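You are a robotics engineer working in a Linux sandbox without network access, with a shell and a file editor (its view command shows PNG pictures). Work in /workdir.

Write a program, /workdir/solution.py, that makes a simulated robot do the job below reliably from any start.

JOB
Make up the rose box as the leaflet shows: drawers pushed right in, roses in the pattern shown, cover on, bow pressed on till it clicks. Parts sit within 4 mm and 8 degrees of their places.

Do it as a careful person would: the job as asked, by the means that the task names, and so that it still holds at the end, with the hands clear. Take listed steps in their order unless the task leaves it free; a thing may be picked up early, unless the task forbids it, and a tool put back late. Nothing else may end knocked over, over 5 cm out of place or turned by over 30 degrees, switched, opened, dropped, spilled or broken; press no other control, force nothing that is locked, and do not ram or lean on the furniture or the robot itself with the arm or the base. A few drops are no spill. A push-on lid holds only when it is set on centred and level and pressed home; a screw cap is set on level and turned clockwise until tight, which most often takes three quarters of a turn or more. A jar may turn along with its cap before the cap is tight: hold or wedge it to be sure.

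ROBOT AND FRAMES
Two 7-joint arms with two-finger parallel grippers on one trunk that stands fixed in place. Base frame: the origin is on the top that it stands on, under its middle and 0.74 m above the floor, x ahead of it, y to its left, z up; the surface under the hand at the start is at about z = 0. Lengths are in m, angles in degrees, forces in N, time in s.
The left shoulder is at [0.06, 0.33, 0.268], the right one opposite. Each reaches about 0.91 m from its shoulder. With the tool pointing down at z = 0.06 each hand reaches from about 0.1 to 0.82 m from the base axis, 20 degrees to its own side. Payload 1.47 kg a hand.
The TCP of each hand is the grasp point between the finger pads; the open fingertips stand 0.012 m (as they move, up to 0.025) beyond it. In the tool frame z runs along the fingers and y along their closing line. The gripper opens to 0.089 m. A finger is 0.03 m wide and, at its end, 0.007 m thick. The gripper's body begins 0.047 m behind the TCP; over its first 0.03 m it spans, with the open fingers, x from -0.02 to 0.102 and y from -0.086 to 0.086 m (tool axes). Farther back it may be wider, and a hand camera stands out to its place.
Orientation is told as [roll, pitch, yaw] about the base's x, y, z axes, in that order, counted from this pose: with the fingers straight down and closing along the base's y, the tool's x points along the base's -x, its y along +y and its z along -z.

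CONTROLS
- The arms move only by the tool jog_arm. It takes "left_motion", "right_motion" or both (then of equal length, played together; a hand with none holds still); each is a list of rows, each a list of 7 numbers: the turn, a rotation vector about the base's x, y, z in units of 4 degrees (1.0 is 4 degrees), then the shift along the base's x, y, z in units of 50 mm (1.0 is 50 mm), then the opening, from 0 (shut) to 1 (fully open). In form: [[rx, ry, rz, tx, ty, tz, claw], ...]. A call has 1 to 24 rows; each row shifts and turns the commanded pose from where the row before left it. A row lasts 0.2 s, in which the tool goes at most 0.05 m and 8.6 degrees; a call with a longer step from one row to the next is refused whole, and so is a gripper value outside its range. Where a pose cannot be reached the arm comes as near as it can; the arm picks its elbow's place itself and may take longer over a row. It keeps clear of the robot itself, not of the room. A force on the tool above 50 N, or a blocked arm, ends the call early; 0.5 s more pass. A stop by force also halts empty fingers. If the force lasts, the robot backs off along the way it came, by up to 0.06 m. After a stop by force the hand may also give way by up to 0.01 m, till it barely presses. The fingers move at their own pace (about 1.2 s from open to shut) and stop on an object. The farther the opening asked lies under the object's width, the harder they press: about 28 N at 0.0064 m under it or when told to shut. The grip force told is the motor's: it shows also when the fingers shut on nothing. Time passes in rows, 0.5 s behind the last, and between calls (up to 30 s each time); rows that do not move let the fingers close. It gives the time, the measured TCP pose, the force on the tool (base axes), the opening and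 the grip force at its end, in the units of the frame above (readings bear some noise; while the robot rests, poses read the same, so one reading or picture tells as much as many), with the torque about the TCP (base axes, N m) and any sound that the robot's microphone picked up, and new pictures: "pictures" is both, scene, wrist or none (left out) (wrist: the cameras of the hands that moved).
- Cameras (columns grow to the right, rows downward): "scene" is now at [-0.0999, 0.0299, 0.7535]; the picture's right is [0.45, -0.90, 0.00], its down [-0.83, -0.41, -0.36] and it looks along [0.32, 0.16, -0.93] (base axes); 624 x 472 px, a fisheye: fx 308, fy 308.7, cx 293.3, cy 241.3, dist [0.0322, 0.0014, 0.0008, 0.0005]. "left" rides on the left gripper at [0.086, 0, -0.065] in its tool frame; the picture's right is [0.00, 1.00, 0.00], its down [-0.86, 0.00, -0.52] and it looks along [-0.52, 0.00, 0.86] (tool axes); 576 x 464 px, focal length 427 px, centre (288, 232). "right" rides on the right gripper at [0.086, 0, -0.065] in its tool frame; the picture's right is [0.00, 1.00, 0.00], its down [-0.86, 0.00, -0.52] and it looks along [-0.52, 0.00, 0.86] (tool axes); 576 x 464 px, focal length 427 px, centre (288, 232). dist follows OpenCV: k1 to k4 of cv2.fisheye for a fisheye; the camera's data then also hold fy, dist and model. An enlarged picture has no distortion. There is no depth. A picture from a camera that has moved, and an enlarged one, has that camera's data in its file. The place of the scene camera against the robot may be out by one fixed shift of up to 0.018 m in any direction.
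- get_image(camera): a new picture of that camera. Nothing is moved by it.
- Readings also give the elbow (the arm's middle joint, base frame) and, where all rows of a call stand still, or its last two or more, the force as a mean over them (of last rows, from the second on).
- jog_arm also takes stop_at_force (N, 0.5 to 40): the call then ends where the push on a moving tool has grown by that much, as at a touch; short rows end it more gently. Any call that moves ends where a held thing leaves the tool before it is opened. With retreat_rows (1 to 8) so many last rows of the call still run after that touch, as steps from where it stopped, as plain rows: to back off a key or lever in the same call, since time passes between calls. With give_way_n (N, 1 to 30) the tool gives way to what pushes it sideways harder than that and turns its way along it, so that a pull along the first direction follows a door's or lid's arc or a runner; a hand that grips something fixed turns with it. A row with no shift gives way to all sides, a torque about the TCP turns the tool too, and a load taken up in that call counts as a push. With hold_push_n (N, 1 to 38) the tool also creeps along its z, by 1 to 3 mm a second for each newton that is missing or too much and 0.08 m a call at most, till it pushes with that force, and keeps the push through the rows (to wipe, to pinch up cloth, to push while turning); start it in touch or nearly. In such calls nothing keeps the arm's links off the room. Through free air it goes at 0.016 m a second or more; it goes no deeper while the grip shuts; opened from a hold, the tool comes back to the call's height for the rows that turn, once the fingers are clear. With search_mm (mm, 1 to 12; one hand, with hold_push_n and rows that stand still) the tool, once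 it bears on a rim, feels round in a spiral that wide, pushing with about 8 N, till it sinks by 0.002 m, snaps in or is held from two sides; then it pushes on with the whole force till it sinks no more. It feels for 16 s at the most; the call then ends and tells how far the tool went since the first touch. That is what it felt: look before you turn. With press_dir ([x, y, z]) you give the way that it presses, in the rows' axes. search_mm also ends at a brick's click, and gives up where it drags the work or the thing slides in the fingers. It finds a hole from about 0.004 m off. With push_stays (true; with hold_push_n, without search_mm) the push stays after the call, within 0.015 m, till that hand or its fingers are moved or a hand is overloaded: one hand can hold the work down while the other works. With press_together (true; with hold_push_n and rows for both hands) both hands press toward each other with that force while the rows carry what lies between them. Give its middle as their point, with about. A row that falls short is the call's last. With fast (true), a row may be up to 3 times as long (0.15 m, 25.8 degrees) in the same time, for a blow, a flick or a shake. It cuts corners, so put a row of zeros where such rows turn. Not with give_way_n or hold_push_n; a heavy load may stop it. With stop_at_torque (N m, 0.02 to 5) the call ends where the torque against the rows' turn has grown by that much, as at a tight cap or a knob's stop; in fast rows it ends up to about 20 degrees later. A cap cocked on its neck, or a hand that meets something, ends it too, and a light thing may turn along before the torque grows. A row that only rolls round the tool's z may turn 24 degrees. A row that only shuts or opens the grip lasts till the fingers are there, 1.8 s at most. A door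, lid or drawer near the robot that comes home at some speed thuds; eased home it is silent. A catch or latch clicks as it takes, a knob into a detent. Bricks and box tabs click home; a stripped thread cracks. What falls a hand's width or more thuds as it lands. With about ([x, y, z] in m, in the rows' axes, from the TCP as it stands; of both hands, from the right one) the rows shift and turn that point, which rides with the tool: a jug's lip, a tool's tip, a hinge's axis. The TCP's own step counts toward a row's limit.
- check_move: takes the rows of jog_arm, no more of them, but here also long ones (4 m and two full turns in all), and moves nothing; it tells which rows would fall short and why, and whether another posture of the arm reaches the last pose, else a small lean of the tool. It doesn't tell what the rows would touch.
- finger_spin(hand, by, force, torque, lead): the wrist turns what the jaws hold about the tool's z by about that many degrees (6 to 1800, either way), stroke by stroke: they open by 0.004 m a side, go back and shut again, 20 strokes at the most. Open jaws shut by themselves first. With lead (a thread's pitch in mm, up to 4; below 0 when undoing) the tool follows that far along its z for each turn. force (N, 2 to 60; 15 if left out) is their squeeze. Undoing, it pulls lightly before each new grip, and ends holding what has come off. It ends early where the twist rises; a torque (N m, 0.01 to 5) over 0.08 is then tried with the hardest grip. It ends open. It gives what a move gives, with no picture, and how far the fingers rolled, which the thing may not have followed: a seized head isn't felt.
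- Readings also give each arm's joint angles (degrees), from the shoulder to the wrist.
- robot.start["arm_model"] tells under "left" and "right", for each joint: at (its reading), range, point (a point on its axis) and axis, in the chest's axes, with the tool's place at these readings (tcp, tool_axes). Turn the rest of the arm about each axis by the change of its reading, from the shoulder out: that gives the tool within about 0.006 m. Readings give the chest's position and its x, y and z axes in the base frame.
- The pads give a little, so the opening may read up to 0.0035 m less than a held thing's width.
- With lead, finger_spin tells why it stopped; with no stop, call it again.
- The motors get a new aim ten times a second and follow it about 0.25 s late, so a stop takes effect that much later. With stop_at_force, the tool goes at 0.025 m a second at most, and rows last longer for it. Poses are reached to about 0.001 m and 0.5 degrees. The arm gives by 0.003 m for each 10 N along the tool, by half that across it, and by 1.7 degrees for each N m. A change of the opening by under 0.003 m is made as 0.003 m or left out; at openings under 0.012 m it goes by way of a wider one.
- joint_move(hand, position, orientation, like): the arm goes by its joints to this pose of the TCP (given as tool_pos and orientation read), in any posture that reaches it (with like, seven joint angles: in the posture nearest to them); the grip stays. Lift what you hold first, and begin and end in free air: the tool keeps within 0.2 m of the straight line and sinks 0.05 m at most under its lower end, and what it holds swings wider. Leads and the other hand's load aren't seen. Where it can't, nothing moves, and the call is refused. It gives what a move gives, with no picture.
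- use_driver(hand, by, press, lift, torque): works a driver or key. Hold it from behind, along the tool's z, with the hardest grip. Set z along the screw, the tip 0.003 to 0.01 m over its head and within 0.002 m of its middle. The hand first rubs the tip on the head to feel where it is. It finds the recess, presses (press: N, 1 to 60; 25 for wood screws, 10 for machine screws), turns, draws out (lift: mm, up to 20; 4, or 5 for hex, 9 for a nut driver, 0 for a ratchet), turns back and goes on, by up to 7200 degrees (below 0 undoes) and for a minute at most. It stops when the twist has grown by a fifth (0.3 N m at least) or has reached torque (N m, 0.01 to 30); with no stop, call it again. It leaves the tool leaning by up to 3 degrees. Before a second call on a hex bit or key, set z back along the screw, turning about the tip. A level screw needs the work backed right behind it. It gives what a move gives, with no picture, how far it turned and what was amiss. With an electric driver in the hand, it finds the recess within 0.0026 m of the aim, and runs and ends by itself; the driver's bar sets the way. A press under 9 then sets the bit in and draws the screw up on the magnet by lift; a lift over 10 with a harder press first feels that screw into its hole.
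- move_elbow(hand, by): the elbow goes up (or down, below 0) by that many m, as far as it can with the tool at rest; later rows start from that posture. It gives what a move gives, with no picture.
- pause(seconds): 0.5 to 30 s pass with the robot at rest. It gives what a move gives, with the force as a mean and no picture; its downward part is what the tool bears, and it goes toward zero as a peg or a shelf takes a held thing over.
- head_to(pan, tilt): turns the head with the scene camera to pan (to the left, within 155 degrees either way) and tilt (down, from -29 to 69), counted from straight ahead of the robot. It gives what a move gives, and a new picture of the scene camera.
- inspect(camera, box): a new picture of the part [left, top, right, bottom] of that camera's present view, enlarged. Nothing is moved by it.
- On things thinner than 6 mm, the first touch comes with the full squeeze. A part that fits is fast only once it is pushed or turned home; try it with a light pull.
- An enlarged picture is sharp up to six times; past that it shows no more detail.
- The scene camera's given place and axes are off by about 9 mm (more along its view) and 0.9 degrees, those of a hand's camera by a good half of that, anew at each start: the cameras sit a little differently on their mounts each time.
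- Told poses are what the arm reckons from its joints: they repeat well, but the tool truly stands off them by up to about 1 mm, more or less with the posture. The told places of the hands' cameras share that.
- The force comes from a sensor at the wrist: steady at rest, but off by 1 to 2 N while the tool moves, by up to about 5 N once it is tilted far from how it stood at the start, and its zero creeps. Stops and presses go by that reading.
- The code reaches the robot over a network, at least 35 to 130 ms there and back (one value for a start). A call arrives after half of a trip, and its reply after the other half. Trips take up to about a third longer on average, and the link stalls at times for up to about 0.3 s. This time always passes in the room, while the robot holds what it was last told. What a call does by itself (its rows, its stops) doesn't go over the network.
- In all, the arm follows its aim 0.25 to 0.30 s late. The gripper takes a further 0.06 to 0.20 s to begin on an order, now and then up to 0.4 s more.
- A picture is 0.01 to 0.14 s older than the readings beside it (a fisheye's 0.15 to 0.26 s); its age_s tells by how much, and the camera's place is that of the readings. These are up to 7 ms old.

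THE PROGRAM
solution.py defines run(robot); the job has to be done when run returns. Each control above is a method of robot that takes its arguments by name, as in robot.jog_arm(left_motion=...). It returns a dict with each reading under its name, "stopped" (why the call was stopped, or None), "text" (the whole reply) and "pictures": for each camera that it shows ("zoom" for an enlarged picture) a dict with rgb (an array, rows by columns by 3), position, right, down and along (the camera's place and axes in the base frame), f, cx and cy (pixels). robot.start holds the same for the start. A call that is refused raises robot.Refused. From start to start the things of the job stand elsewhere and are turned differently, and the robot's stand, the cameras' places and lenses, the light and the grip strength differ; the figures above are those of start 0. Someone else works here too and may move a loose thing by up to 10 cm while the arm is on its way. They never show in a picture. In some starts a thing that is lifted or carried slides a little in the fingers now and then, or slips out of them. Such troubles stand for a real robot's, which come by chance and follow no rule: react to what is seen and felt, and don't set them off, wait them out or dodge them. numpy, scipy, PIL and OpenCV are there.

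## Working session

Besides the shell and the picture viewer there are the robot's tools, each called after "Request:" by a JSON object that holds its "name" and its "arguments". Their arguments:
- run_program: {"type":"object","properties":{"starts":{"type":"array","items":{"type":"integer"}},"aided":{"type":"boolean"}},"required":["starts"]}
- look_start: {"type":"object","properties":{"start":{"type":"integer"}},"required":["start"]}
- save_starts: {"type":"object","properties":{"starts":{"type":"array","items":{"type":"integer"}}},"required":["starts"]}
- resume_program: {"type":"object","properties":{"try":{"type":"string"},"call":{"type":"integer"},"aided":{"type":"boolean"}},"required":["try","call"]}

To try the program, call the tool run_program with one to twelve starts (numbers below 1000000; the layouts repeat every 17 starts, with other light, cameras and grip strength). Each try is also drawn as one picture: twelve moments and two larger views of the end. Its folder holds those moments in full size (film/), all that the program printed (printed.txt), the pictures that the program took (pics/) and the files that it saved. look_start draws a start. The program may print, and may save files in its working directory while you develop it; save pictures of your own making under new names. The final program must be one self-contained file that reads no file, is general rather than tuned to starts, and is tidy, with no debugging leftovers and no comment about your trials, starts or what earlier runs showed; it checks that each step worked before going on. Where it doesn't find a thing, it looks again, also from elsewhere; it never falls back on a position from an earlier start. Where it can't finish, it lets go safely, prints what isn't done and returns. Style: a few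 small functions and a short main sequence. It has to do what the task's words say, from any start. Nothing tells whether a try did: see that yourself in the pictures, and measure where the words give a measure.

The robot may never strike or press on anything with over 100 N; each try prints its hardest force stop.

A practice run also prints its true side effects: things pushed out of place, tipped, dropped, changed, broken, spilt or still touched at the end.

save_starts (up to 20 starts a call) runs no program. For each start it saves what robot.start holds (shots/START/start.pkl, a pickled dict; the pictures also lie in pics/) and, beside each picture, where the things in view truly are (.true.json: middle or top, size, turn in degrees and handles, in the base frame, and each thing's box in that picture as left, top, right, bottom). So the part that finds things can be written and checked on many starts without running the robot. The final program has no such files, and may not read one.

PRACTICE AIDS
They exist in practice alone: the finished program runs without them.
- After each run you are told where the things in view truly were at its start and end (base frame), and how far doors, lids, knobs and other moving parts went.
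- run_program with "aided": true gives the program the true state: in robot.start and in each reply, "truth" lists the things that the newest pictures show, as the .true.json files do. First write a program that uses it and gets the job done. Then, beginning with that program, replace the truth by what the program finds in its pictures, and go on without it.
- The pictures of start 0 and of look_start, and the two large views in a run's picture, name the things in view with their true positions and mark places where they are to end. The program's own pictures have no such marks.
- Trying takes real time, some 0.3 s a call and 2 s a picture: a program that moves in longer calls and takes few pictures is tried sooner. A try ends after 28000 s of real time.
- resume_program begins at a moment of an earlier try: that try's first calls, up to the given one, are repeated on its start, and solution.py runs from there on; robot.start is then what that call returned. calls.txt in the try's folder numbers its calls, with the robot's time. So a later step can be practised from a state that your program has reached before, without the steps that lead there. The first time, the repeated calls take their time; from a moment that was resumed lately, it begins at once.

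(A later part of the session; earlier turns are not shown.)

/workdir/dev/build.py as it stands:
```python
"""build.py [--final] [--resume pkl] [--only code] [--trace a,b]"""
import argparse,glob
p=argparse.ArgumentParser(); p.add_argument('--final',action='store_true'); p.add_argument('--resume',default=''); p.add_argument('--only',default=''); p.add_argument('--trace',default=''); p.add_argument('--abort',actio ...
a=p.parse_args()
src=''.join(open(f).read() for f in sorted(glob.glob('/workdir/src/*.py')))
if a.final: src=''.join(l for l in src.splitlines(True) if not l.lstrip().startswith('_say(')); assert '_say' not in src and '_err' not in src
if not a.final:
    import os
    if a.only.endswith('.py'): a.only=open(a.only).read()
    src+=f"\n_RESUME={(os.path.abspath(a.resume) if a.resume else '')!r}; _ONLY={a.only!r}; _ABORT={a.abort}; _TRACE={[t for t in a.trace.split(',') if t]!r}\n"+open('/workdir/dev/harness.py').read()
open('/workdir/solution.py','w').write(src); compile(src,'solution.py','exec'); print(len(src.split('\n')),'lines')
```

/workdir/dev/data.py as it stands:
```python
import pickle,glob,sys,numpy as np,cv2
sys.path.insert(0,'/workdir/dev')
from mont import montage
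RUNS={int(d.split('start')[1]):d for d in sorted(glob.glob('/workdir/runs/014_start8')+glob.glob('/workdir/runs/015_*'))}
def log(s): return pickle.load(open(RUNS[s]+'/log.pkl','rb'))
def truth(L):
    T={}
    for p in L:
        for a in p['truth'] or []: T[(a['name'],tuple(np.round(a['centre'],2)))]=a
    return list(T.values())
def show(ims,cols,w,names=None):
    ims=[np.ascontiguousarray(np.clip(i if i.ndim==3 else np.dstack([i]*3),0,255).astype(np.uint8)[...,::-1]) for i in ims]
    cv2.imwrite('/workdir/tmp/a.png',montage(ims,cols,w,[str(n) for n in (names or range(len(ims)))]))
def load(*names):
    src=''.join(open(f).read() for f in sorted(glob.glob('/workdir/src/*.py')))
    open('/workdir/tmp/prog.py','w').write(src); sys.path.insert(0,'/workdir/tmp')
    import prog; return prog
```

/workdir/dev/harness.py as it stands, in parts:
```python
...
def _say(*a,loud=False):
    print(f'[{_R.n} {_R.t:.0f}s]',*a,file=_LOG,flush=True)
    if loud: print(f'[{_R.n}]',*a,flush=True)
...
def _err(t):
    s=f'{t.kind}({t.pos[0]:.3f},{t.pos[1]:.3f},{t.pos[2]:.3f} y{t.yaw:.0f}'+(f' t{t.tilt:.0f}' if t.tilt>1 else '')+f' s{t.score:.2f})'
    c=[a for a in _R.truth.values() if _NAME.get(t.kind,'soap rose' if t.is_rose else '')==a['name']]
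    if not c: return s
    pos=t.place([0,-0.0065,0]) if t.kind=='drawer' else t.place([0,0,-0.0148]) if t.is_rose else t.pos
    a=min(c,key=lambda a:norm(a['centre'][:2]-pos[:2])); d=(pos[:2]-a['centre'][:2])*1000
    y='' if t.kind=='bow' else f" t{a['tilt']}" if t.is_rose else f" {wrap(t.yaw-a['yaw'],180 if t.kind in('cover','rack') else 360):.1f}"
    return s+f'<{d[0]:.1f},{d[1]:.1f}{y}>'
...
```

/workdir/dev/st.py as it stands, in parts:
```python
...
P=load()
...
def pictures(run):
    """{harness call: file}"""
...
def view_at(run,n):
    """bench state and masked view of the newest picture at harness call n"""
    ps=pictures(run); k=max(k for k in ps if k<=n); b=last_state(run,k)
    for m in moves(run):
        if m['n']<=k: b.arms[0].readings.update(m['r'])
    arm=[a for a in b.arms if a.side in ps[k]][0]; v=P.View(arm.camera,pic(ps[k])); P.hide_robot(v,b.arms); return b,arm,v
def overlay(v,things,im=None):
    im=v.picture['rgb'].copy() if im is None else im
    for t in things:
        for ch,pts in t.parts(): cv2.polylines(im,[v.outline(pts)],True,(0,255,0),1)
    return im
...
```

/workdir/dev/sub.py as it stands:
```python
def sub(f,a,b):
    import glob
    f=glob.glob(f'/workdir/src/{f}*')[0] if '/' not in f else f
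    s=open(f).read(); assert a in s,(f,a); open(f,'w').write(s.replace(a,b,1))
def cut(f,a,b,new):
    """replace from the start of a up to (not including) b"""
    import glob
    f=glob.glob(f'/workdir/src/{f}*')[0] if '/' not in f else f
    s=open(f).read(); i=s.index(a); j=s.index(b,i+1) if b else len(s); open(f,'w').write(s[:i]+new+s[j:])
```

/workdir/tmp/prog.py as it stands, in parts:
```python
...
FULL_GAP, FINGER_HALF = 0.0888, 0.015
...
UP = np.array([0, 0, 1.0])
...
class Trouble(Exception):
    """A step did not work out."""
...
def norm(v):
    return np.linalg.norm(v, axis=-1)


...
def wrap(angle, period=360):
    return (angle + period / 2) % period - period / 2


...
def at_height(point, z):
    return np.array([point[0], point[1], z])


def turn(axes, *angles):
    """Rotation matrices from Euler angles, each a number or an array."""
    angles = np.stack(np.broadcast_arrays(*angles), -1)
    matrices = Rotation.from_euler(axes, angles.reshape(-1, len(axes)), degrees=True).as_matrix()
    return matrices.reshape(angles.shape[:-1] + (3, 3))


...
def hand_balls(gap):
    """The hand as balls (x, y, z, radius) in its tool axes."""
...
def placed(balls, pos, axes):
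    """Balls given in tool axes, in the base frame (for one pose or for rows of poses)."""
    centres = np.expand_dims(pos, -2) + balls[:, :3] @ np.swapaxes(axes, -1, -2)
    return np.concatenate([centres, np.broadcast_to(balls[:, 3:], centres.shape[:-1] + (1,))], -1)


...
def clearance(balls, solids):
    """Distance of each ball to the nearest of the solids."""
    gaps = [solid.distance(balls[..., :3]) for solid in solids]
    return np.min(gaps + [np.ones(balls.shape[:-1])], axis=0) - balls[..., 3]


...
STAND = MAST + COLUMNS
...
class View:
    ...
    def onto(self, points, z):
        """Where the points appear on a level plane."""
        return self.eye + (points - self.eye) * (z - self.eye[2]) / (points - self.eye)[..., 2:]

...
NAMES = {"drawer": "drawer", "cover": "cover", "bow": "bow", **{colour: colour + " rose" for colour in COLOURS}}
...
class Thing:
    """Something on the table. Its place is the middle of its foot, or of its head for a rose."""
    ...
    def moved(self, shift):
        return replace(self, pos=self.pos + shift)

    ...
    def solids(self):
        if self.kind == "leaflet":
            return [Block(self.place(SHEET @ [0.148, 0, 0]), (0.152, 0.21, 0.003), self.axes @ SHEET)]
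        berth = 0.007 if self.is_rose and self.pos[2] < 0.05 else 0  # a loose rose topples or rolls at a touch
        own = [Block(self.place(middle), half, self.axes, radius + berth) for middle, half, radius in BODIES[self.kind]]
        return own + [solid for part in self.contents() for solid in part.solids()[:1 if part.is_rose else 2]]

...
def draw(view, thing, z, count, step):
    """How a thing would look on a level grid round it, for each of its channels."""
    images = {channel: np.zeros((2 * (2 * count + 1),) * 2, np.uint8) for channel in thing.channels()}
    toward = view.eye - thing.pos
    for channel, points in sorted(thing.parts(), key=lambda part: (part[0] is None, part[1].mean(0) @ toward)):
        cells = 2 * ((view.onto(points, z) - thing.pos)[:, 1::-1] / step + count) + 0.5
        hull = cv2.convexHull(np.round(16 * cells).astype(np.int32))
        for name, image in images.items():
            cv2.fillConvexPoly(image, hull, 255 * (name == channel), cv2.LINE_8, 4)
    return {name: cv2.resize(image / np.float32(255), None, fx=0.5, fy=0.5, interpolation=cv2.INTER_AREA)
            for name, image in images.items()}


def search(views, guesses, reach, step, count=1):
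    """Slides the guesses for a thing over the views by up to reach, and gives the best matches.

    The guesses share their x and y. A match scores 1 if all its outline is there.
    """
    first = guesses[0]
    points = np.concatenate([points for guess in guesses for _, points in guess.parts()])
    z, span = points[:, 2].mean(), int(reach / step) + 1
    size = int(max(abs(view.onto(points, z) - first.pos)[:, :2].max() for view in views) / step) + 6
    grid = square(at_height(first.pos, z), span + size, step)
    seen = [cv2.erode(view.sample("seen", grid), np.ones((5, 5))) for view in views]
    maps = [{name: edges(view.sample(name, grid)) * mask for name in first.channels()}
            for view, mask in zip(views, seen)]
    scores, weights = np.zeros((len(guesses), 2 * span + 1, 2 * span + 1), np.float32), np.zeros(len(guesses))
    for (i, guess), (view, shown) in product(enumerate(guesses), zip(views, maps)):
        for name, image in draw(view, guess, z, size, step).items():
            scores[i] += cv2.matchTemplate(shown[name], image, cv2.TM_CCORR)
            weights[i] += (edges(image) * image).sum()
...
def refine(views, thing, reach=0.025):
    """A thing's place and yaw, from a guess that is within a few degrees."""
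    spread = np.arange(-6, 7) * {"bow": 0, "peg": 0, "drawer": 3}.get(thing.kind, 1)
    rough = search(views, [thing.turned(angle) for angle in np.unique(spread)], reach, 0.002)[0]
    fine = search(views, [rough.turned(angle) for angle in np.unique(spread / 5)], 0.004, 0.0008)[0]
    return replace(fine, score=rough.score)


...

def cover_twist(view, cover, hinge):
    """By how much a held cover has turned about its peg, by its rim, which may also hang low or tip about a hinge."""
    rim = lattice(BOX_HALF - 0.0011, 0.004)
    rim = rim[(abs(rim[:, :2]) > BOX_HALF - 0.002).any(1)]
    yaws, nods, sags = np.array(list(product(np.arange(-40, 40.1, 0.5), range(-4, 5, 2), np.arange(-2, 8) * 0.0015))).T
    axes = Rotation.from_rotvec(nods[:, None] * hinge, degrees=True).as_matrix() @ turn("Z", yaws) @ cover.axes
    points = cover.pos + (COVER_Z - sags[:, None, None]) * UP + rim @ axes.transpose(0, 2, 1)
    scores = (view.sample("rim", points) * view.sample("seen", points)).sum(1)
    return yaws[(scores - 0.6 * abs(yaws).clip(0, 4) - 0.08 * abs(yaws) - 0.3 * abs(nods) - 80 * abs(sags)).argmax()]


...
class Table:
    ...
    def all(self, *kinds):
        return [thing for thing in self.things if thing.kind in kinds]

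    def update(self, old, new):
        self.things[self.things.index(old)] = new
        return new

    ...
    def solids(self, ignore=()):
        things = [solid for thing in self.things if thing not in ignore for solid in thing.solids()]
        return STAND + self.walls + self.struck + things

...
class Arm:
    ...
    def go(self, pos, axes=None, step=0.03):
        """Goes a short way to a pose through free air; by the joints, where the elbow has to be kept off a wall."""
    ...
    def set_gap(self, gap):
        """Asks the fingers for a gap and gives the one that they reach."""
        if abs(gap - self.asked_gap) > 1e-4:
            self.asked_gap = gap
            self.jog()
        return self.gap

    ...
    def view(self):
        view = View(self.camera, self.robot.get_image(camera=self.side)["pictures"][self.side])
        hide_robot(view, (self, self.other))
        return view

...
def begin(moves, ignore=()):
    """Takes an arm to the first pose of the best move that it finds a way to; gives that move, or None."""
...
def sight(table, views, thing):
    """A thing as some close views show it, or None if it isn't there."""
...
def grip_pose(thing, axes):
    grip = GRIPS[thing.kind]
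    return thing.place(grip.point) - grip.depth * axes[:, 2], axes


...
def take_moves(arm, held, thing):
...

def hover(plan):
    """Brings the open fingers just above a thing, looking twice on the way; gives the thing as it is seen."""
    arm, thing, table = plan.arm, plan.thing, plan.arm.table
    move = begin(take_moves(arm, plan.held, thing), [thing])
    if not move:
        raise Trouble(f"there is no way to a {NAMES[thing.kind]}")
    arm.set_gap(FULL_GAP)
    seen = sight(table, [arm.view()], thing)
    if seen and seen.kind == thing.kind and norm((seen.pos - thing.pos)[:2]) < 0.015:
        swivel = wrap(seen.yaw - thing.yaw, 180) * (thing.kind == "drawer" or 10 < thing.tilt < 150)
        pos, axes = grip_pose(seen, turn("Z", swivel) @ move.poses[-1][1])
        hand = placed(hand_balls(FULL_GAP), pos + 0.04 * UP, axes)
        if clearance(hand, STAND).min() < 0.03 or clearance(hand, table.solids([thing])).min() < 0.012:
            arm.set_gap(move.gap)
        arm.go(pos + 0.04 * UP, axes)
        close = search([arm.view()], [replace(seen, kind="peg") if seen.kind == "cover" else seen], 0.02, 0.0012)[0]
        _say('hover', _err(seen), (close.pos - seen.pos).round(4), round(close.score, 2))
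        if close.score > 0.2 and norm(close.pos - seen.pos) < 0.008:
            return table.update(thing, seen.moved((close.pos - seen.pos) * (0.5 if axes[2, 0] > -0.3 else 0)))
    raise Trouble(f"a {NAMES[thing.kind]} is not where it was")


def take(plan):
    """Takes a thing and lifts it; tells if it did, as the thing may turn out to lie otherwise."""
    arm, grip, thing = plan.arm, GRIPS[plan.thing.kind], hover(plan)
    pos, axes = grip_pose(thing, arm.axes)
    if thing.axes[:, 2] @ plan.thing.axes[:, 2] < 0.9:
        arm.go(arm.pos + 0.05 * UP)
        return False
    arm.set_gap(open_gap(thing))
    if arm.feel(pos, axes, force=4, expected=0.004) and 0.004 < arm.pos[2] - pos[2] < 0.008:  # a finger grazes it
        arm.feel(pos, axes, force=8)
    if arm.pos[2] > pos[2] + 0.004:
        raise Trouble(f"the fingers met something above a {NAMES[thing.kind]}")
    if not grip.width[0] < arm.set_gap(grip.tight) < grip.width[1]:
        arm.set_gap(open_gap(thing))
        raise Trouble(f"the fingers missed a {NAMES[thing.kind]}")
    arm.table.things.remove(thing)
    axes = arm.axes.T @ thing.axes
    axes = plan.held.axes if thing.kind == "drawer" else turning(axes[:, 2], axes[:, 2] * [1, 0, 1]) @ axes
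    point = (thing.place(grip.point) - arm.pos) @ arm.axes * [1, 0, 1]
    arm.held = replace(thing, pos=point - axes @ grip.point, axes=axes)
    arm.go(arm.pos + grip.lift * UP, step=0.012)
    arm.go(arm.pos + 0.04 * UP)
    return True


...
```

```bash
cd /workdir && cat src/50_fitting*; cat dev/st.py; cat dev/sub.py
```

```text
# ---------------------------------------------------------------- fitting the parts

LANE, LET_GO = 0.107, 0.041  # how far out of its seat a drawer is set down, and let go


def seat_moves(arm, held, seat):
    """Moves that show the box to the hand's camera and then bring the held part to its seat."""
    box, moves = arm.table.box, []
    part, out = box.seat(seat), -box.axes[:, 1]
    for pos, axes in tool_poses(held, part):
        upright = tool_axes(heading(-axes[:, 0]))
        if part.kind == "drawer":
            sighting = aimed(upright, box.place([SEATS[seat][1][0], 0, FOAM_Z]), 0.3, 20)
            way = [pos + LANE * out + 0.08 * UP, pos + LANE * out, pos + LET_GO * out]
        elif part.is_rose:
            sighting, way = aimed(upright, box.place(HOLES[seat]), 0.21, 18), [pos + 0.04 * UP, pos]
        elif part.kind == "cover":
            sighting, way = aimed(axes, box.place([0, 0, FOAM_Z]), 0.3, 20), [pos + 0.07 * UP, pos]
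        else:
            sighting, way = aimed(upright, part.pos + 0.02 * UP, 0.2, 14), [pos + 0.04 * UP, pos]
        if lean(axes) < (58 if arm.held else 47):  # a plan leaves some slack
            moves.append(Move(arm, [sighting] + [(place, axes) for place in way], 0, open_gap(part), held))
    return moves


def check_box(arm, view):
    """The box as it is known, unless a picture that is half hidden by a large part clearly shows it elsewhere."""
    box = arm.table.box
    model = Thing("veiled box", box.pos, box.axes) if arm.held.kind == "cover" else box
    here, seen = refine([view], model, 0.006), refine([view], model, 0.12)
    _say('check_box', round(norm(seen.place(HOLES) - box.place(HOLES)).mean(), 4), round(seen.score, 2), round(here.score, 2))
    if seen.score > here.score + 0.08:
        arm.table.update(box, replace(box, pos=seen.pos, axes=seen.axes))
        raise Trouble("the box is not where it was")
    return box


def note_drawer(table, arms, seat, knob):
    """Looks at the box, and notes by how much a drawer whose knob ends at a point stands out of its seat."""
    box = look_at_box(table, arms)
    across, along, _ = box.seat(seat).local(knob) + [0, DRAWER_HALF[1] + KNOB, 0]
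    _say('drawer out', round(-along, 4), round(across, 4))
    box.ajar[seat] = -along
    if abs(across) > 0.015 or -along > 0.09:
        box.filled.remove(seat)
        del box.ajar[seat]
        raise Trouble("a drawer has missed its slot")


def set_level(arm, pos, axes):
    """Stands the held drawer on the table; if it has tipped in the fingers, it is let down and gripped anew."""
    arm.feel(pos - 0.009 * UP, axes)
    if not -0.007 < arm.pos[2] - pos[2] < 0.02:
        raise Trouble("the drawer does not come down on the table")
    if arm.pos[2] > pos[2] + 0.002:
        _say('regrip', round(arm.pos[2] - pos[2], 4))
        held = arm.held
        arm.release(0.064)
        arm.go(pos, axes)
        arm.held = held
        arm.set_gap(GRIPS["drawer"].tight)


def fit_drawer(arm, seat, axes):
    """Slides the held drawer half way into its slot."""
    box = check_box(arm, arm.view())
    home, axes = tool_pose(arm.held, box.seat(seat))
    out = -box.axes[:, 1]
    arm.go(home + LANE * out + 0.08 * UP, axes)
    set_level(arm, at_height(home + LANE * out, home[2] - SLOT_Z), axes)
    home = at_height(home, arm.pos[2] + SLOT_Z + 0.001)
    arm.go(home + LANE * out, axes)
    if arm.feel(home + LET_GO * out, axes, force=8):
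        arm.feel(home + LANE * out, axes, force=8)
        raise Trouble("the drawer jams")
    box.filled.add(seat)
    box.ajar[seat] = LET_GO
    drawer = arm.release(0.067)
    arm.go(arm.pos + 0.11 * UP, step=0.015)
    note_drawer(arm.table, [arm], seat, drawer.place([0, -DRAWER_HALF[1] - KNOB, 0]))


def push_moves(arms, box, seat):
    """Moves that bring shut fingers down behind the knob of a drawer and push it home."""
    out = -box.axes[:, 1]
    end = at_height(box.seat(seat).place([0, -DRAWER_HALF[1] - KNOB - FINGER_HALF, 0]), 0.012)
    start = end + (box.ajar[seat] + 0.012) * out
    for arm, side, nod in product(arms, (90, -90), (0, 12, -12, 24, -24)):
        axes = tool_axes(box.yaw + side, nod)
        poses = [(tip - 0.022 * axes[:, 2], axes) for tip in (start + 0.12 * UP, start, end)]
        yield Move(arm, poses, 0.05 * abs(nod), 0)


def push_drawer(table, arms, seat):
    """Pushes a drawer by its knob until the box slides along with it."""
    for attempt in range(3):
        move = begin(push_moves(arms, table.box, seat))
        if not move:
            raise Trouble("there is no way to push a drawer in")
        arm, out, (above, axes), (start, _), (end, _) = move.arm, -table.box.axes[:, 1], *move.poses
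        arm.set_gap(0)
        arm.go(start + 0.075 * UP, axes)
        if arm.feel(start, axes):
            raise Trouble("something stands behind a drawer")
        arm.feel(end - 0.006 * out, axes, force=10, step=0.004)
        knob = arm.pos + 0.022 * axes[:, 2] - FINGER_HALF * out
        arm.go(arm.pos + 0.015 * out, step=0.01)
        arm.go(at_height(arm.pos, above[2]))
        note_drawer(table, [arm], seat, knob)
        if table.box.ajar[seat] < 0.0025 + 0.0005 * attempt:
            del table.box.ajar[seat]
            return
    raise Trouble("a drawer does not go right in")


def aim_rose(arm, tip, axes):
    """Notes where the held rose's stem ends, and gives the tool's axes, near these, that stand it upright."""
    stem = unit(arm.held.pos - tip)
    arm.held = replace(arm.held, pos=tip + HEAD_TO_TIP * stem, axes=turning(arm.held.axes[:, 2], stem) @ arm.held.axes)
    spin = Rotation.from_matrix(turning(axes @ stem, UP)).as_rotvec()
    return Rotation.from_rotvec(spin * ramp(np.degrees(norm(spin)), 3, 8)).as_matrix() @ axes


def stick_in(arm, hole, tip, axes):
    """Feels the tip of the held rose's stem into a hole; tells if it went in, and no deeper than the stem is long.

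    Where the stem meets the foam instead, the height tells how to aim once more.
    """
    for _ in range(2):
        axes = aim_rose(arm, tip, axes)
        above = hole - axes @ tip
        arm.go(above + 0.012 * UP, axes)
        below = above - (STEM + 0.006) * UP
        arm.feel(below, axes, expected=0.01)
        if 0.006 < above[2] - arm.pos[2] < STEM - 0.004:  # the stem rubs in its hole
            arm.feel(below, axes, force=6, expected=0.01)
        depth = above[2] - arm.pos[2]
        _say('depth', round(depth, 4), arm.readings[arm.side + '_ft_force'])
        if depth > 0.015:
            return depth < STEM + 0.0045
        ray = tip - CAMERA_PLACE
        tip = tip + ray * np.clip(depth - 0.002, -0.005, 0.005) / (axes @ ray)[2]
        arm.go(arm.pos + (0.01 + max(depth, 0)) * UP)
    return False


def stands_in(view, goal):
    """Whether a picture shows a rose upright in its seat."""
    rose = rose_near(view, goal)
    _say('planted', round(1000 * norm(rose.pos - goal.pos), 1), round(rose.score, 2), rose.tilt)
    return rose.tilt < 1 and rose.score > 0.3 and norm(rose.pos - goal.pos) < 0.007


def plant_rose(arm, seat, axes):
    """Sticks the held rose into its hole, and looks whether it stands there."""
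    known, sighting, view = arm.table.box, (arm.pos, arm.axes), arm.view()
    box, holes = track_box(arm.table, view)
    if norm(box.pos - known.pos) > 0.015:
        raise Trouble("the box has been moved")
    hole = at_height(holes.get(seat, box.place(HOLES[seat])), FOAM_Z)
    seen = find_stem_tip(view, arm.load)
    tip = (seen - arm.pos) @ arm.axes if seen is not None else arm.held.place([0, 0, -HEAD_TO_TIP])
    _say('tip', (tip * 1000).round(1), (arm.held.place([0, 0, -HEAD_TO_TIP]) * 1000).round(1), seen is not None, seat in holes, len(holes), _held(arm))
    if not stick_in(arm, hole, tip, axes):
        arm.go(arm.pos + 0.04 * UP, step=0.01)
        arm.go(*sighting)
        unload(arm)
        raise Trouble("a rose does not go into its hole")
    box.filled.add(seat)
    arm.release(open_gap(box.seat(seat)))
    arm.go(arm.pos + 0.04 * UP, step=0.01)
    arm.go(*sighting)
    if not stands_in(arm.view(), box.seat(seat)):
        box.filled.remove(seat)
        raise Trouble("a rose does not stand in its hole")


def nest_cover(arm, goal, corner):
    """Lowers one corner of the held cover beside the foam, draws it against the foam, and lets the rest down."""
    signs = np.r_[corner, 0]
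    point = signs * np.r_[FOAM_HALF, 0]

    def pose(out, height, tilt):
        axes = goal.axes @ turn("XY", -3.2 * tilt * signs[1], 2.5 * tilt * signs[0])
        place = goal.place(point + out * signs) + height * UP - axes @ point
        return tool_pose(arm.held, replace(goal, pos=place, axes=axes))

    for step in ((0.003, 0.014, 1), (0.003, 0.002, 1), (-0.004, 0.002, 1), (-0.003, 0.003, 0), (-0.003, -0.005, 0)):
        arm.feel(*pose(*step), force=5, step=0.004)
        _say('nest', step, (arm.pos - pose(*step)[0]).round(4))
    return goal.moved(-0.003 * goal.axes @ signs)


def put_cover(arm, seat, axes):
    """Puts the held cover on, and feels with the open fingers whether its top is as low as it should be.

    If it isn't, even from the opposite corner, the cover goes back on the table to be taken anew.
    """
    view, grip = arm.view(), GRIPS["cover"]
    box = check_box(arm, view)
    twist = cover_twist(view, arm.load, arm.axes[:, 1])
    _say('cover in hand', _err(arm.load.turned(twist)), _err(arm.load), _held(arm))
    arm.held = arm.load.turned(twist).seen_from(arm.pos, arm.axes)
    goal = max((box.seat(seat), box.seat(seat).turned(180)), key=lambda goal: goal.axes[:, 0] @ arm.load.axes[:, 0])
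    arm.go(*tool_pose(arm.held, goal.moved(0.06 * UP)))
    for corner in ((1, 1), (-1, -1)):
        goal = nest_cover(arm, goal, corner)
        cover = arm.release(grip.wide)
        arm.feel(arm.pos - 0.016 * UP, force=5)
        top = arm.lowest()
        _say('cover top', round(top, 4))
        if top < goal.pos[2] + COVER_Z + 0.003:
            arm.table.update(box, box.moved(goal.pos - box.seat(seat).pos)).filled.add(seat)
            return arm.go(arm.pos + 0.09 * UP, step=0.015)
        arm.go(arm.pos + 0.004 * UP)
        arm.set_gap(grip.tight)
        arm.held = replace(cover, pos=at_height(cover.pos, top - COVER_Z)).seen_from(arm.pos, arm.axes)
        arm.feel(arm.pos + 0.015 * UP, force=10)
    arm.go(arm.pos + 0.07 * UP, step=0.012)
    unload(arm)
    raise Trouble("the cover does not go down")


def press_home(arm, **options):
    """Presses down harder and harder until something has clicked."""
    for force in (20, 30, 38):
        if not arm.clicked:
            arm.jog(rows=8, hold_push_n=force, press_dir=[0, 0, -1], **options)
            _say('press', force, arm.pos, arm.readings[arm.side + '_ft_force'])


def put_bow(arm, seat, axes):
    """Feels the held bow onto the cover's peg and presses it till it clicks, with the shut fingers if need be."""
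    box, view = arm.table.box, arm.view()
    peg = refine([view], Thing("peg", box.seat(COVER).pos), 0.02)
    seen = peg if peg.score > 0.5 else refine([view], box.seat(COVER), 0.02)
    shift = seen.pos - box.seat(COVER).pos
    _say('peg', shift.round(4), peg.score, _held(arm))
    if seen.score < 0.1 or norm(shift) > 0.01:
        raise Trouble("the box is not where it was")
    pos = box.seat(seat).pos + shift / 2 - axes @ arm.held.pos
    arm.go(pos + 0.03 * UP, axes)
    arm.clicked = False
    arm.feel(pos - 0.004 * UP, axes)
    _say('bow', (arm.pos - pos).round(4), arm.readings[arm.side + '_ft_force'])
    press_home(arm, search_mm=6)
    _say('bow', (arm.pos - pos).round(4), arm.readings[arm.side + '_ft_force'])
    if not arm.clicked and arm.pos[2] > pos[2] + 0.01:
        raise Trouble("the bow does not find its peg")
    bow = arm.release(GRIPS["bow"].wide)
    arm.go(arm.pos + 0.04 * UP, step=0.015)
    if not arm.clicked:
        arm.set_gap(0)
        arm.go(at_height(bow.pos, arm.pos[2]), tool_axes(heading(-axes[:, 0])))
        arm.feel(arm.pos - 0.04 * UP)
        press_home(arm)
    if not arm.clicked:
        raise Trouble("the bow does not click")
    box.filled.add(seat)
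    arm.go(arm.pos + 0.05 * UP, step=0.015)


FITTERS = {"drawer": fit_drawer, "cover": put_cover, "bow": put_bow, **dict.fromkeys(COLOURS, plant_rose)}
import sys,pickle,json,glob,numpy as np,cv2
sys.path.insert(0,'/workdir/dev')
from data import load,show
P=load()
P._say=print; P._fmt=lambda l:[t.kind for t in l]; P._err=lambda t:t.kind
def state(f):
    b=pickle.load(open(f,'rb'))
    for k,v in dict(struck=[],move=None,failed=[],box_place=b.__dict__.get("box_place")).items(): b.table.__dict__.setdefault(k,v)
    t=b.table
    for a in b.arms: a.__dict__.setdefault('clicked',False)
    while len(t.walls)<3: t.walls.append(P.wall(((1,0,0),(0,1,0),(0,-1,0))[len(t.walls)],2))
    if t.grid.shape[0]>200:
        for k in('grid','known','clutter','to_clutter','to_unknown'): setattr(t,k,getattr(t,k)[72:258].copy())
        t.eye=np.array([-0.1,0.03,0.75])
    for t in b.table.things+b.table.reserved+[a.held for a in b.arms if a.held]: t.__dict__.setdefault('ajar',{})
    return b
def plot(b,extra=(),scale=1):
    t=b.table; g=t.grid
    im=np.full(g.shape,255,np.uint8); im[~t.known]=(190,190,190); im[t.clutter]=(0,0,0)
    col={'box':(0,150,0),'drawer':(255,0,255),'cover':(0,150,255),'bow':(220,200,0),'rack':(140,80,0),'red':(255,0,0),'white':(100,200,200),'purple':(120,0,200),'leaflet':(255,150,150),'lane':(0,255,0)}
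    for w in t.walls+P.STAND: im[w.distance(g+[0,0,0.02])<0]=(120,120,120)
    for th in list(t.things)+list(extra):
        for z in (0.01,0.05,0.1)[:3 if th.kind=='leaflet' else 2]:
            im[P.clearance(np.insert(g+[0,0,z],3,0.003,-1),th.solids())<0]=col[th.kind]
    return im[3:168][::-1,::-1]
def pic(path):
    d=json.load(open(path[:-4]+'.json')); d['rgb']=cv2.imread(path)[...,::-1].copy(); return d
import re
def rundir(run): return glob.glob(f'/workdir/runs/{run}*')[0]
def official(run,n):
    """number in calls.txt of harness call n"""
    return n-sum(int(m.group(1))<=n for m in re.finditer(r'\[(\d+) \d+s\] REFUSED',open(rundir(run)+'/log.txt').read()))
def pictures(run):
    """{harness call: file}"""
    d=rundir(run); log=open(d+'/log.txt').read()
    ref={int(m.group(1)) for m in re.finditer(r'\[(\d+) \d+s\] REFUSED',log)}
    fs=[f for f in sorted(glob.glob(d+'/pics/*.png'),key=lambda f:int(f.split('/')[-1].split('_')[0])) if not f.split('/')[-1].startswith('000')]
    if glob.glob(d+'/shots.txt'): return dict(zip(map(int,open(d+'/shots.txt').read().split()),fs[-len(open(d+'/shots.txt').read().split()):]))
    out={}; n=0
    for l in open(d+'/calls.txt').read().strip().split('\n'):
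        n+=1
        while n in ref: n+=1
        if l.split()[-1] in('get_image','inspect','head_to'): out[n]=fs[len(out)]
    return out
def last_state(run,n):
    fs=[f for f in glob.glob(rundir(run)+'/state_*.pkl') if int(f.split('state_')[1].split('_')[0])<=n]
    return state(max(fs,key=lambda f:(int(f.split('state_')[1].split('_')[0]),'fetch' in f,'surveyed' in f)))
def moves(run):
    f=open(rundir(run)+'/moves.pkl','rb'); out=[]
    try:
        while 1: out.append(pickle.load(f))
    except EOFError: return out
def view_at(run,n):
    """bench state and masked view of the newest picture at harness call n"""
    ps=pictures(run); k=max(k for k in ps if k<=n); b=last_state(run,k)
    for m in moves(run):
        if m['n']<=k: b.arms[0].readings.update(m['r'])
    arm=[a for a in b.arms if a.side in ps[k]][0]; v=P.View(arm.camera,pic(ps[k])); P.hide_robot(v,b.arms); return b,arm,v
def overlay(v,things,im=None):
    im=v.picture['rgb'].copy() if im is None else im
    for t in things:
        for ch,pts in t.parts(): cv2.polylines(im,[v.outline(pts)],True,(0,255,0),1)
    return im
if __name__=='__main__':
    bs=[state(f) for f in sys.argv[1:]]
    show([plot(b) for b in bs],min(len(bs),2),600,[f.split('/')[1] for f in sys.argv[1:]])
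def sub(f,a,b):
    import glob
    f=glob.glob(f'/workdir/src/{f}*')[0] if '/' not in f else f
    s=open(f).read(); assert a in s,(f,a); open(f,'w').write(s.replace(a,b,1))
def cut(f,a,b,new):
    """replace from the start of a up to (not including) b"""
    import glob
    f=glob.glob(f'/workdir/src/{f}*')[0] if '/' not in f else f
    s=open(f).read(); i=s.index(a); j=s.index(b,i+1) if b else len(s); open(f,'w').write(s[:i]+new+s[j:])
```

```bash
cd /workdir/dev && cat lg.sh; grep -n "hover\|Looking\|set aside\|plan \|nudge" ../runs/049_start161/log.txt | tail -42 | cut -c1-200; ls ../runs/049_start161 | head -80 | tr '\n' ' '
```

```text
#!/bin/bash
# lg.sh RUN from to [pattern to drop]
awk -F'[][ ]' -v a=${2:-0} -v b=${3:-99999} '$2>=a && $2<=b' /workdir/runs/$1*/log.txt | grep -v "${4:-REFUSED\|drawers at\|restore_room\| tip \| depth \| nest }" | cut -c1-175
4:[56 96s] set aside cover(0.242,0.102,0.000 y-5 s0.53)<-0.3,-0.8 0.2> right [ 0.17 -0.49  0.  ] 3.0 166
5:[62 136s] hover cover(0.241,0.103,0.000 y-5 s0.59)<-0.6,-0.1 0.2> [ 0.0002 -0.0005  0.    ] 0.91
12:[105 205s] set aside cover(0.250,0.092,0.000 y-10 s0.52)<-0.9,-0.0 0.4> right [ 0.17 -0.49  0.  ] 3.0 166
13:[111 247s] hover cover(0.251,0.093,0.000 y-9 s0.42)<-0.4,0.6 0.6> [-0.0001  0.0002  0.    ] 0.81
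19:[151 309s] set aside cover(0.241,0.086,0.000 y-17 s0.22)<2.9,2.3 3.2> right [ 0.17 -0.49  0.  ] 3.0 166
20:[156 348s] hover cover(0.235,0.086,0.000 y-20 s0.27)<-2.7,2.0 0.0> [-0.0096 -0.0011  0.    ] 0.77
21:[156 348s] TROUBLE a cover is not where it was | hover:1600 < take:1605 < set_aside:1689 < clear_away:2104
25:[192 405s] set aside cover(0.241,0.085,0.000 y-17 s0.22)<2.6,1.5 2.8> right [ 0.17 -0.49  0.  ] 3.1 166
26:[198 442s] hover cover(0.239,0.082,0.000 y-19 s0.21)<1.3,-2.1 1.4> [-0.0062  0.0056  0.    ] 0.74
27:[198 442s] TROUBLE a cover is not where it was | hover:1600 < take:1605 < set_aside:1689 < clear_away:2104
31:[232 500s] set aside cover(0.241,0.086,0.000 y-17 s0.22)<3.3,2.0 3.2> right [ 0.17 -0.49  0.  ] 3.2 166
32:[238 540s] hover cover(0.237,0.086,0.000 y-20 s0.29)<-1.3,2.2 -0.4> [0.007  0.0039 0.    ] 0.81
33:[238 540s] TROUBLE a cover is not where it was | hover:1600 < take:1605 < set_aside:1689 < clear_away:2104
37:[274 592s] set aside cover(0.241,0.085,0.000 y-17 s0.22)<2.6,1.4 2.8> right [ 0.11 -0.15  0.  ] 4.0 166
38:[280 630s] hover cover(0.237,0.084,0.000 y-21 s0.22)<-1.3,0.5 -0.8> [0.007  0.0024 0.    ] 0.83
43:[318 695s] set aside cover(0.240,0.084,0.000 y-19 s0.27)<3.8,-0.5 1.4> right [ 0.11 -0.15  0.  ] 4.0 166
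44:[324 734s] hover cover(0.235,0.087,0.000 y-20 s0.44)<-0.9,3.2 0.4> [0.0046 0.0037 0.    ] 0.81
49:[362 800s] set aside cover(0.239,0.083,0.000 y-18 s0.25)<3.0,-0.8 1.8> right [ 0.11 -0.15  0.  ] 3.4 166
50:[368 841s] hover cover(0.237,0.083,0.000 y-19 s0.21)<1.3,-0.5 0.8> [-0.0102 -0.007   0.    ] 0.75
51:[368 841s] TROUBLE a cover is not where it was | hover:1600 < take:1605 < set_aside:1689 < clear_away:2104
55:[402 896s] set aside cover(0.239,0.083,0.000 y-18 s0.25)<3.2,-0.7 1.8> right [ 0.17 -0.49  0.  ] 3.6 166
56:[408 934s] hover cover(0.238,0.086,0.000 y-19 s0.39)<1.7,2.1 0.8> [0.0121 0.0047 0.    ] 0.74
57:[408 934s] TROUBLE a cover is not where it was | hover:1600 < take:1605 < set_aside:1689 < clear_away:2104
61:[444 990s] set aside cover(0.239,0.083,0.000 y-18 s0.25)<2.8,-0.6 1.8> right [ 0.17 -0.49  0.  ] 3.9 166
62:[447 1027s] TROUBLE a cover is not where it was | hover:1600 < take:1605 < set_aside:1689 < clear_away:2104
66:[482 1074s] set aside cover(0.239,0.084,0.000 y-18 s0.25)<3.0,-0.4 1.8> right [ 0.17 -0.49  0.  ] 3.9 166
67:[487 1112s] hover cover(0.234,0.084,0.000 y-20 s0.22)<-2.0,0.0 -0.2> [ 0.0019 -0.0108  0.    ] 0.76
68:[487 1112s] TROUBLE a cover is not where it was | hover:1600 < take:1605 < set_aside:1689 < clear_away:2104
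72:[521 1168s] set aside cover(0.240,0.083,0.000 y-18 s0.24)<3.5,-0.8 1.8> right [ 0.17 -0.49  0.  ] 3.8 166
73:[527 1207s] hover cover(0.237,0.084,0.000 y-19 s0.27)<0.7,-0.1 0.6> [ 0.0072 -0.0084  0.    ] 0.76
74:[527 1207s] TROUBLE a cover is not where it was | hover:1600 < take:1605 < set_aside:1689 < clear_away:2104
calls.txt film film.png log.txt moves.pkl pics printed.txt shots.txt solution.py state_0_survey.pkl state_105_make_room.pkl state_105_surveyed.pkl state_118_survey.pkl state_151_make_room.pkl state_151_surveyed.pkl state_157_survey.pkl state_192_make_room.pkl state_192_surveyed.pkl state_199_survey.pkl state_232_make_room.pkl state_232_surveyed.pkl state_239_survey.pkl state_274_make_room.pkl state_274_surveyed.pkl state_285_survey.pkl state_318_make_room.pkl state_318_surveyed.pkl state_329_survey.pkl state_362_make_room.pkl state_362_surveyed.pkl state_369_survey.pkl state_402_make_room.pkl state_402_surveyed.pkl state_409_survey.pkl state_444_make_room.pkl state_444_surveyed.pkl state_447_survey.pkl state_482_make_room.pkl state_482_surveyed.pkl state_488_survey.pkl state_521_make_room.pkl state_521_surveyed.pkl state_56_make_room.pkl state_56_surveyed.pkl state_70_survey.pkl surveys.txt 
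```

```bash
cd /workdir/dev && cat > h1.py <<'E'
from st import *
run='049_start161'
ps=pictures(run); ks=sorted(ps)
ims=[]
for n in (156,198,238,368,408):
    k2=max(k for k in ks if k<=n); k1=max(k for k in ks if k<k2)
    out=[]
    for k in (k1,k2):
        b,arm,v=view_at(run,k); c=b.table.all('cover')[0]
        row=[]
        for dz in (0,0.005,0.01,0.015,0.02):
            peg=P.refine([v],P.Thing('peg',c.pos+dz*P.UP))
            row.append(f"{dz}:({peg.pos[0]:.4f},{peg.pos[1]:.4f}) {peg.score:.2f}")
        print(k,v.eye.round(3),' '.join(row))
        if n in(156,368): ims.append(overlay(v,[c]))
show(ims,2,500)
E
python3 h1.py
```

```text
154 [0.386 0.132 0.304] 0:(0.2325,0.0869) 0.86 0.005:(0.2360,0.0879) 0.87 0.01:(0.2394,0.0889) 0.84 0.015:(0.2428,0.0899) 0.85 0.02:(0.2463,0.0909) 0.83
156 [0.33  0.116 0.162] 0:(0.2253,0.0847) 0.84 0.005:(0.2317,0.0867) 0.87 0.01:(0.2380,0.0886) 0.88 0.015:(0.2442,0.0904) 0.87 0.02:(0.2503,0.0923) 0.80
196 [0.095 0.134 0.304] 0:(0.2441,0.0871) 0.84 0.005:(0.2408,0.0882) 0.83 0.01:(0.2375,0.0892) 0.85 0.015:(0.2341,0.0902) 0.82 0.02:(0.2308,0.0913) 0.83
198 [0.146 0.114 0.162] 0:(0.2521,0.0838) 0.83 0.005:(0.2457,0.0858) 0.86 0.01:(0.2392,0.0876) 0.88 0.015:(0.2330,0.0893) 0.87 0.02:(0.2266,0.0911) 0.82
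236 [0.158 0.061 0.333] 0:(0.2412,0.0898) 0.97 0.005:(0.2396,0.0893) 0.94 0.01:(0.2379,0.0887) 0.94 0.015:(0.2362,0.0880) 0.93 0.02:(0.2348,0.0875) 0.89
238 [0.179 0.069 0.203] 0:(0.2440,0.0900) 0.89 0.005:(0.2413,0.0891) 0.86 0.01:(0.2387,0.0883) 0.87 0.015:(0.2360,0.0874) 0.88 0.02:(0.2332,0.0863) 0.87
366 [0.332 0.204 0.304] 0:(0.2323,0.0824) 0.91 0.005:(0.2347,0.0853) 0.91 0.01:(0.2367,0.0879) 0.89 0.015:(0.2389,0.0904) 0.90 0.02:(0.2413,0.0934) 0.89
368 [0.299 0.162 0.162] 0:(0.2269,0.0762) 0.87 0.005:(0.2311,0.0815) 0.86 0.01:(0.2355,0.0866) 0.86 0.015:(0.2398,0.0917) 0.85 0.02:(0.2440,0.0966) 0.82
406 [0.094 0.04  0.303] 0:(0.2415,0.0891) 0.85 0.005:(0.2383,0.0881) 0.85 0.01:(0.2349,0.0869) 0.82 0.015:(0.2315,0.0857) 0.84 0.02:(0.2283,0.0846) 0.83
408 [0.142 0.058 0.163] 0:(0.2500,0.0908) 0.85 0.005:(0.2435,0.0889) 0.86 0.01:(0.2370,0.0870) 0.84 0.015:(0.2308,0.0850) 0.82 0.02:(0.2243,0.0830) 0.81
```

View /workdir/tmp/a.png

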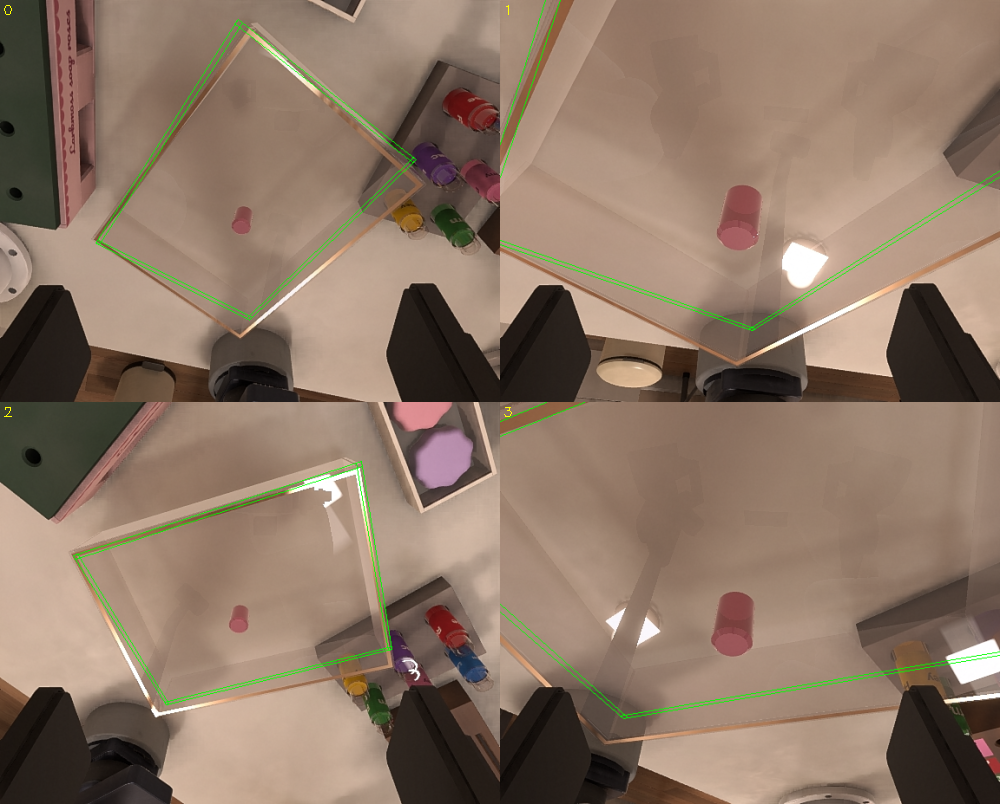

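```bash
cd /workdir/dev && cat > e.py <<'E'
from sub import *
sub('16','''    size = int(max(abs(view.onto(points, z) - first.pos)[:, :2].max() for view in views) / step) + 6
''','''    size = int(max(abs(view.onto(points, z) - first.pos)[:, :2].clip(0, 0.45).max() for view in views) / step) + 6
''')
sub('16','''        hull = cv2.convexHull(np.round(16 * cells).astype(np.int32))''','''        hull = cv2.convexHull(np.round(16 * cells.clip(-9999, 9999)).astype(np.int32))''')
sub('16','''def cover_twist(''','''def propped(views, cover):
    """A cover at the height where two views agree on its peg, as it may have come to rest on something."""
    peg = Thing("peg", cover.pos)
    for reach in (0.02, 0.005):
        peg = search(views, [Thing("peg", at_height(peg.pos, z)) for z in np.arange(0, 0.035, 0.003)], reach, 0.0012)[0]
    return replace(cover, pos=peg.pos, score=peg.score)


def cover_twist(''')
cut('40','def hover(plan):','def take(plan):','''def second_sight(far, near, seen):
    """A thing that was seen from afar, as a near view confirms it; None if it doesn't."""
    if seen.kind == "cover":
        raised = propped([far, near], seen)
        _say('propped', (raised.pos - seen.pos).round(4), round(raised.score, 2))
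        if raised.score > 0.65 and abs(raised.pos[2] - seen.pos[2]) > 0.004:
            return raised
    close = search([near], [replace(seen, kind="peg") if seen.kind == "cover" else seen], 0.02, 0.0012)[0]
    _say('hover', _err(seen), (close.pos - seen.pos).round(4), round(close.score, 2))
    return seen.moved((close.pos - seen.pos) / 2) if close.score > 0.2 and norm(close.pos - seen.pos) < 0.008 else None


def hover(plan):
    """Brings the open fingers just above a thing, looking twice on the way; gives the thing as it is seen."""
    arm, thing, table = plan.arm, plan.thing, plan.arm.table
    move = begin(take_moves(arm, plan.held, thing), [thing])
    if not move:
        raise Trouble(f"there is no way to a {NAMES[thing.kind]}")
    arm.set_gap(FULL_GAP)
    far = arm.view()
    seen = sight(table, [far], thing)
    if seen and seen.kind == thing.kind and norm((seen.pos - thing.pos)[:2]) < 0.015:
        swivel = wrap(seen.yaw - thing.yaw, 180) * (thing.kind == "drawer" or 10 < thing.tilt < 150)
        pos, axes = grip_pose(seen, turn("Z", swivel) @ move.poses[-1][1])
        hand = placed(hand_balls(FULL_GAP), pos + 0.04 * UP, axes)
        if clearance(hand, STAND).min() < 0.03 or clearance(hand, table.solids([thing])).min() < 0.012:
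            arm.set_gap(move.gap)
        arm.go(pos + 0.04 * UP, axes)
        if axes[2, 0] > -0.3:  # else the camera looks along the table
            seen = second_sight(far, arm.view(), seen)
        if seen:
            return table.update(thing, seen)
    raise Trouble(f"a {NAMES[thing.kind]} is not where it was")


''')
E
python3 e.py && python3 build.py --abort && cat > h1.py <<'E'
from st import *
import time,re
P._say=lambda *a,**k:None
def test(run,n):
    ps=pictures(run); ks=sorted(ps)
    k2=max(k for k in ks if k<=n); k1=max(k for k in ks if k<k2)
    b,arm,far=view_at(run,k1); _,_,near=view_at(run,k2); c=b.table.all('cover')[0]
    seen=P.sight(b.table,[far],c)
    if not seen: print(run,n,'unseen'); return
    t=time.time(); r=P.propped([far,near],seen)
    print(run,n,r.pos.round(4),(r.pos-seen.pos).round(4),round(r.score,2),round(time.time()-t,2))
for d in sorted(glob.glob('/workdir/runs/04[6-9]_*')):
    run=d.split('/')[-1]
    for m in re.finditer(r'\[(\d+) \d+s\] hover cover',open(d+'/log.txt').read()):
        try: test(run,int(m.group(1)))
        except Exception as e: print(run,repr(e)[:60])
E
timeout 500 python3 h1.py
```

```text
2427 lines
046_start57 907 [ 0.2941 -0.3069  0.003 ] [0.004  0.0025 0.003 ] 0.79 0.02
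047_start110 60 [0.2432 0.1018 0.    ] [ 0.0011 -0.0001  0.    ] 0.83 0.02
047_start68 68 [ 0.3057 -0.2964  0.003 ] [0.004  0.0003 0.003 ] 0.82 0.03
047_start68 467 [ 0.1101 -0.5535  0.003 ] [-0.0003 -0.0036  0.003 ] 0.84 0.02
047_start72 554 [ 0.3085 -0.1002  0.    ] [-0.001   0.0004  0.    ] 0.81 0.02
047_start74 472 [ 0.2976 -0.3052  0.009 ] [0.0072 0.0039 0.009 ] 0.8 0.02
047_start75 75 [0.2263 0.1094 0.    ] [0.0018 0.0007 0.    ] 0.84 0.02
047_start75 380 [0.5816 0.0898 0.009 ] [-0.0082 -0.0001  0.009 ] 0.79 0.02
047_start77 379 [ 0.3402 -0.3025  0.006 ] [0.006  0.0006 0.006 ] 0.82 0.02
047_start78 62 [ 0.2743 -0.2551  0.003 ] [0.0036 0.0008 0.003 ] 0.82 0.03
047_start78 435 [ 0.1176 -0.5481  0.006 ] [0.0066 0.0005 0.006 ] 0.76 0.02
047_start82 430 [ 0.3239 -0.3173  0.    ] [0.0013 0.0001 0.    ] 0.84 0.02
047_start84 371 [ 0.3157 -0.3144  0.006 ] [0.006  0.0004 0.006 ] 0.83 0.02
047_start91 513 [ 0.2912 -0.3078  0.    ] [0.001  0.0012 0.    ] 0.83 0.02
048_start107 452 [0.2522 0.0847 0.    ] [0.0015 0.0002 0.    ] 0.84 0.02
048_start108 453 [ 0.2949 -0.3069  0.006 ] [0.0049 0.0027 0.006 ] 0.82 0.02
048_start109 56 [0.2267 0.1079 0.    ] [0.0009 0.0001 0.    ] 0.84 0.02
048_start109 368 [0.1703 0.072  0.    ] [0.0013 0.0015 0.    ] 0.79 0.02
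048_start116 414 [ 0.333  -0.3186  0.012 ] [ 0.0099 -0.0004  0.012 ] 0.77 0.02
048_start127 64 [0.2401 0.1037 0.    ] [-0.0017  0.0002  0.    ] 0.82 0.03
048_start127 430 [ 0.1538 -0.1518  0.003 ] [0.005  0.0002 0.003 ] 0.77 0.02
048_start127 466 [ 0.1371 -0.1354  0.    ] [0.0023 0.0002 0.    ] 0.82 0.03
048_start127 484 [0.3638 0.112  0.006 ] [-0.006   0.0006  0.006 ] 0.79 0.02
048_start144 63 [0.2417 0.1027 0.    ] [ 0.0001 -0.0003  0.    ] 0.97 0.02
048_start144 382 [ 0.1472 -0.5091  0.003 ] [-0.0033 -0.0021  0.003 ] 0.83 0.03
048_start161 62 [0.2402 0.1026 0.003 ] [-0.0011 -0.0001  0.003 ] 0.96 0.02
048_start161 608 [0.3737 0.1137 0.003 ] [0.0031 0.0026 0.003 ] 0.8 0.02
048_start92 57 [0.2268 0.1096 0.    ] [0.0014 0.0008 0.    ] 0.81 0.02
048_start92 364 [0.5802 0.0884 0.012 ] [-0.0101 -0.001   0.012 ] 0.78 0.02
049_start127 62 [0.241  0.1028 0.    ] [-0.0003 -0.0002  0.    ] 0.95 0.02
049_start161 62 [0.2403 0.1028 0.003 ] [-0.0011 -0.0001  0.003 ] 0.97 0.02
049_start161 111 [0.2539 0.0924 0.003 ] [ 0.0033 -0.0003  0.003 ] 0.81 0.03
049_start161 156 [0.2409 0.0894 0.012 ] [0.0056 0.0033 0.012 ] 0.84 0.03
049_start161 198 [0.2332 0.0898 0.015 ] [-0.0061  0.0078  0.015 ] 0.78 0.03
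049_start161 238 [0.2359 0.0875 0.015 ] [-0.0008  0.0014  0.015 ] 0.87 0.02
049_start161 280 [0.2361 0.0892 0.015 ] [-0.0006  0.0047  0.015 ] 0.91 0.02
049_start161 324 [0.2353 0.0859 0.012 ] [ 0.0002 -0.0013  0.012 ] 0.89 0.02
049_start161 368 [0.2375 0.0889 0.012 ] [0.0002 0.0054 0.012 ] 0.85 0.03
049_start161 408 [0.2338 0.0861 0.012 ] [-0.0039  0.0001  0.012 ] 0.8 0.03
049_start161 487 [0.2362 0.0894 0.012 ] [0.0021 0.0054 0.012 ] 0.86 0.03
049_start161 527 [0.2331 0.0915 0.015 ] [-0.0037  0.0075  0.015 ] 0.82 0.03
049_start82 411 [ 0.3262 -0.317   0.003 ] [0.0035 0.0006 0.003 ] 0.84 0.03
049_start92 55 [0.2329 0.1076 0.009 ] [ 0.0074 -0.0002  0.009 ] 0.78 0.02
049_start92 361 [0.5691 0.0539 0.006 ] [-0.0009  0.0051  0.006 ] 0.79 0.03
```

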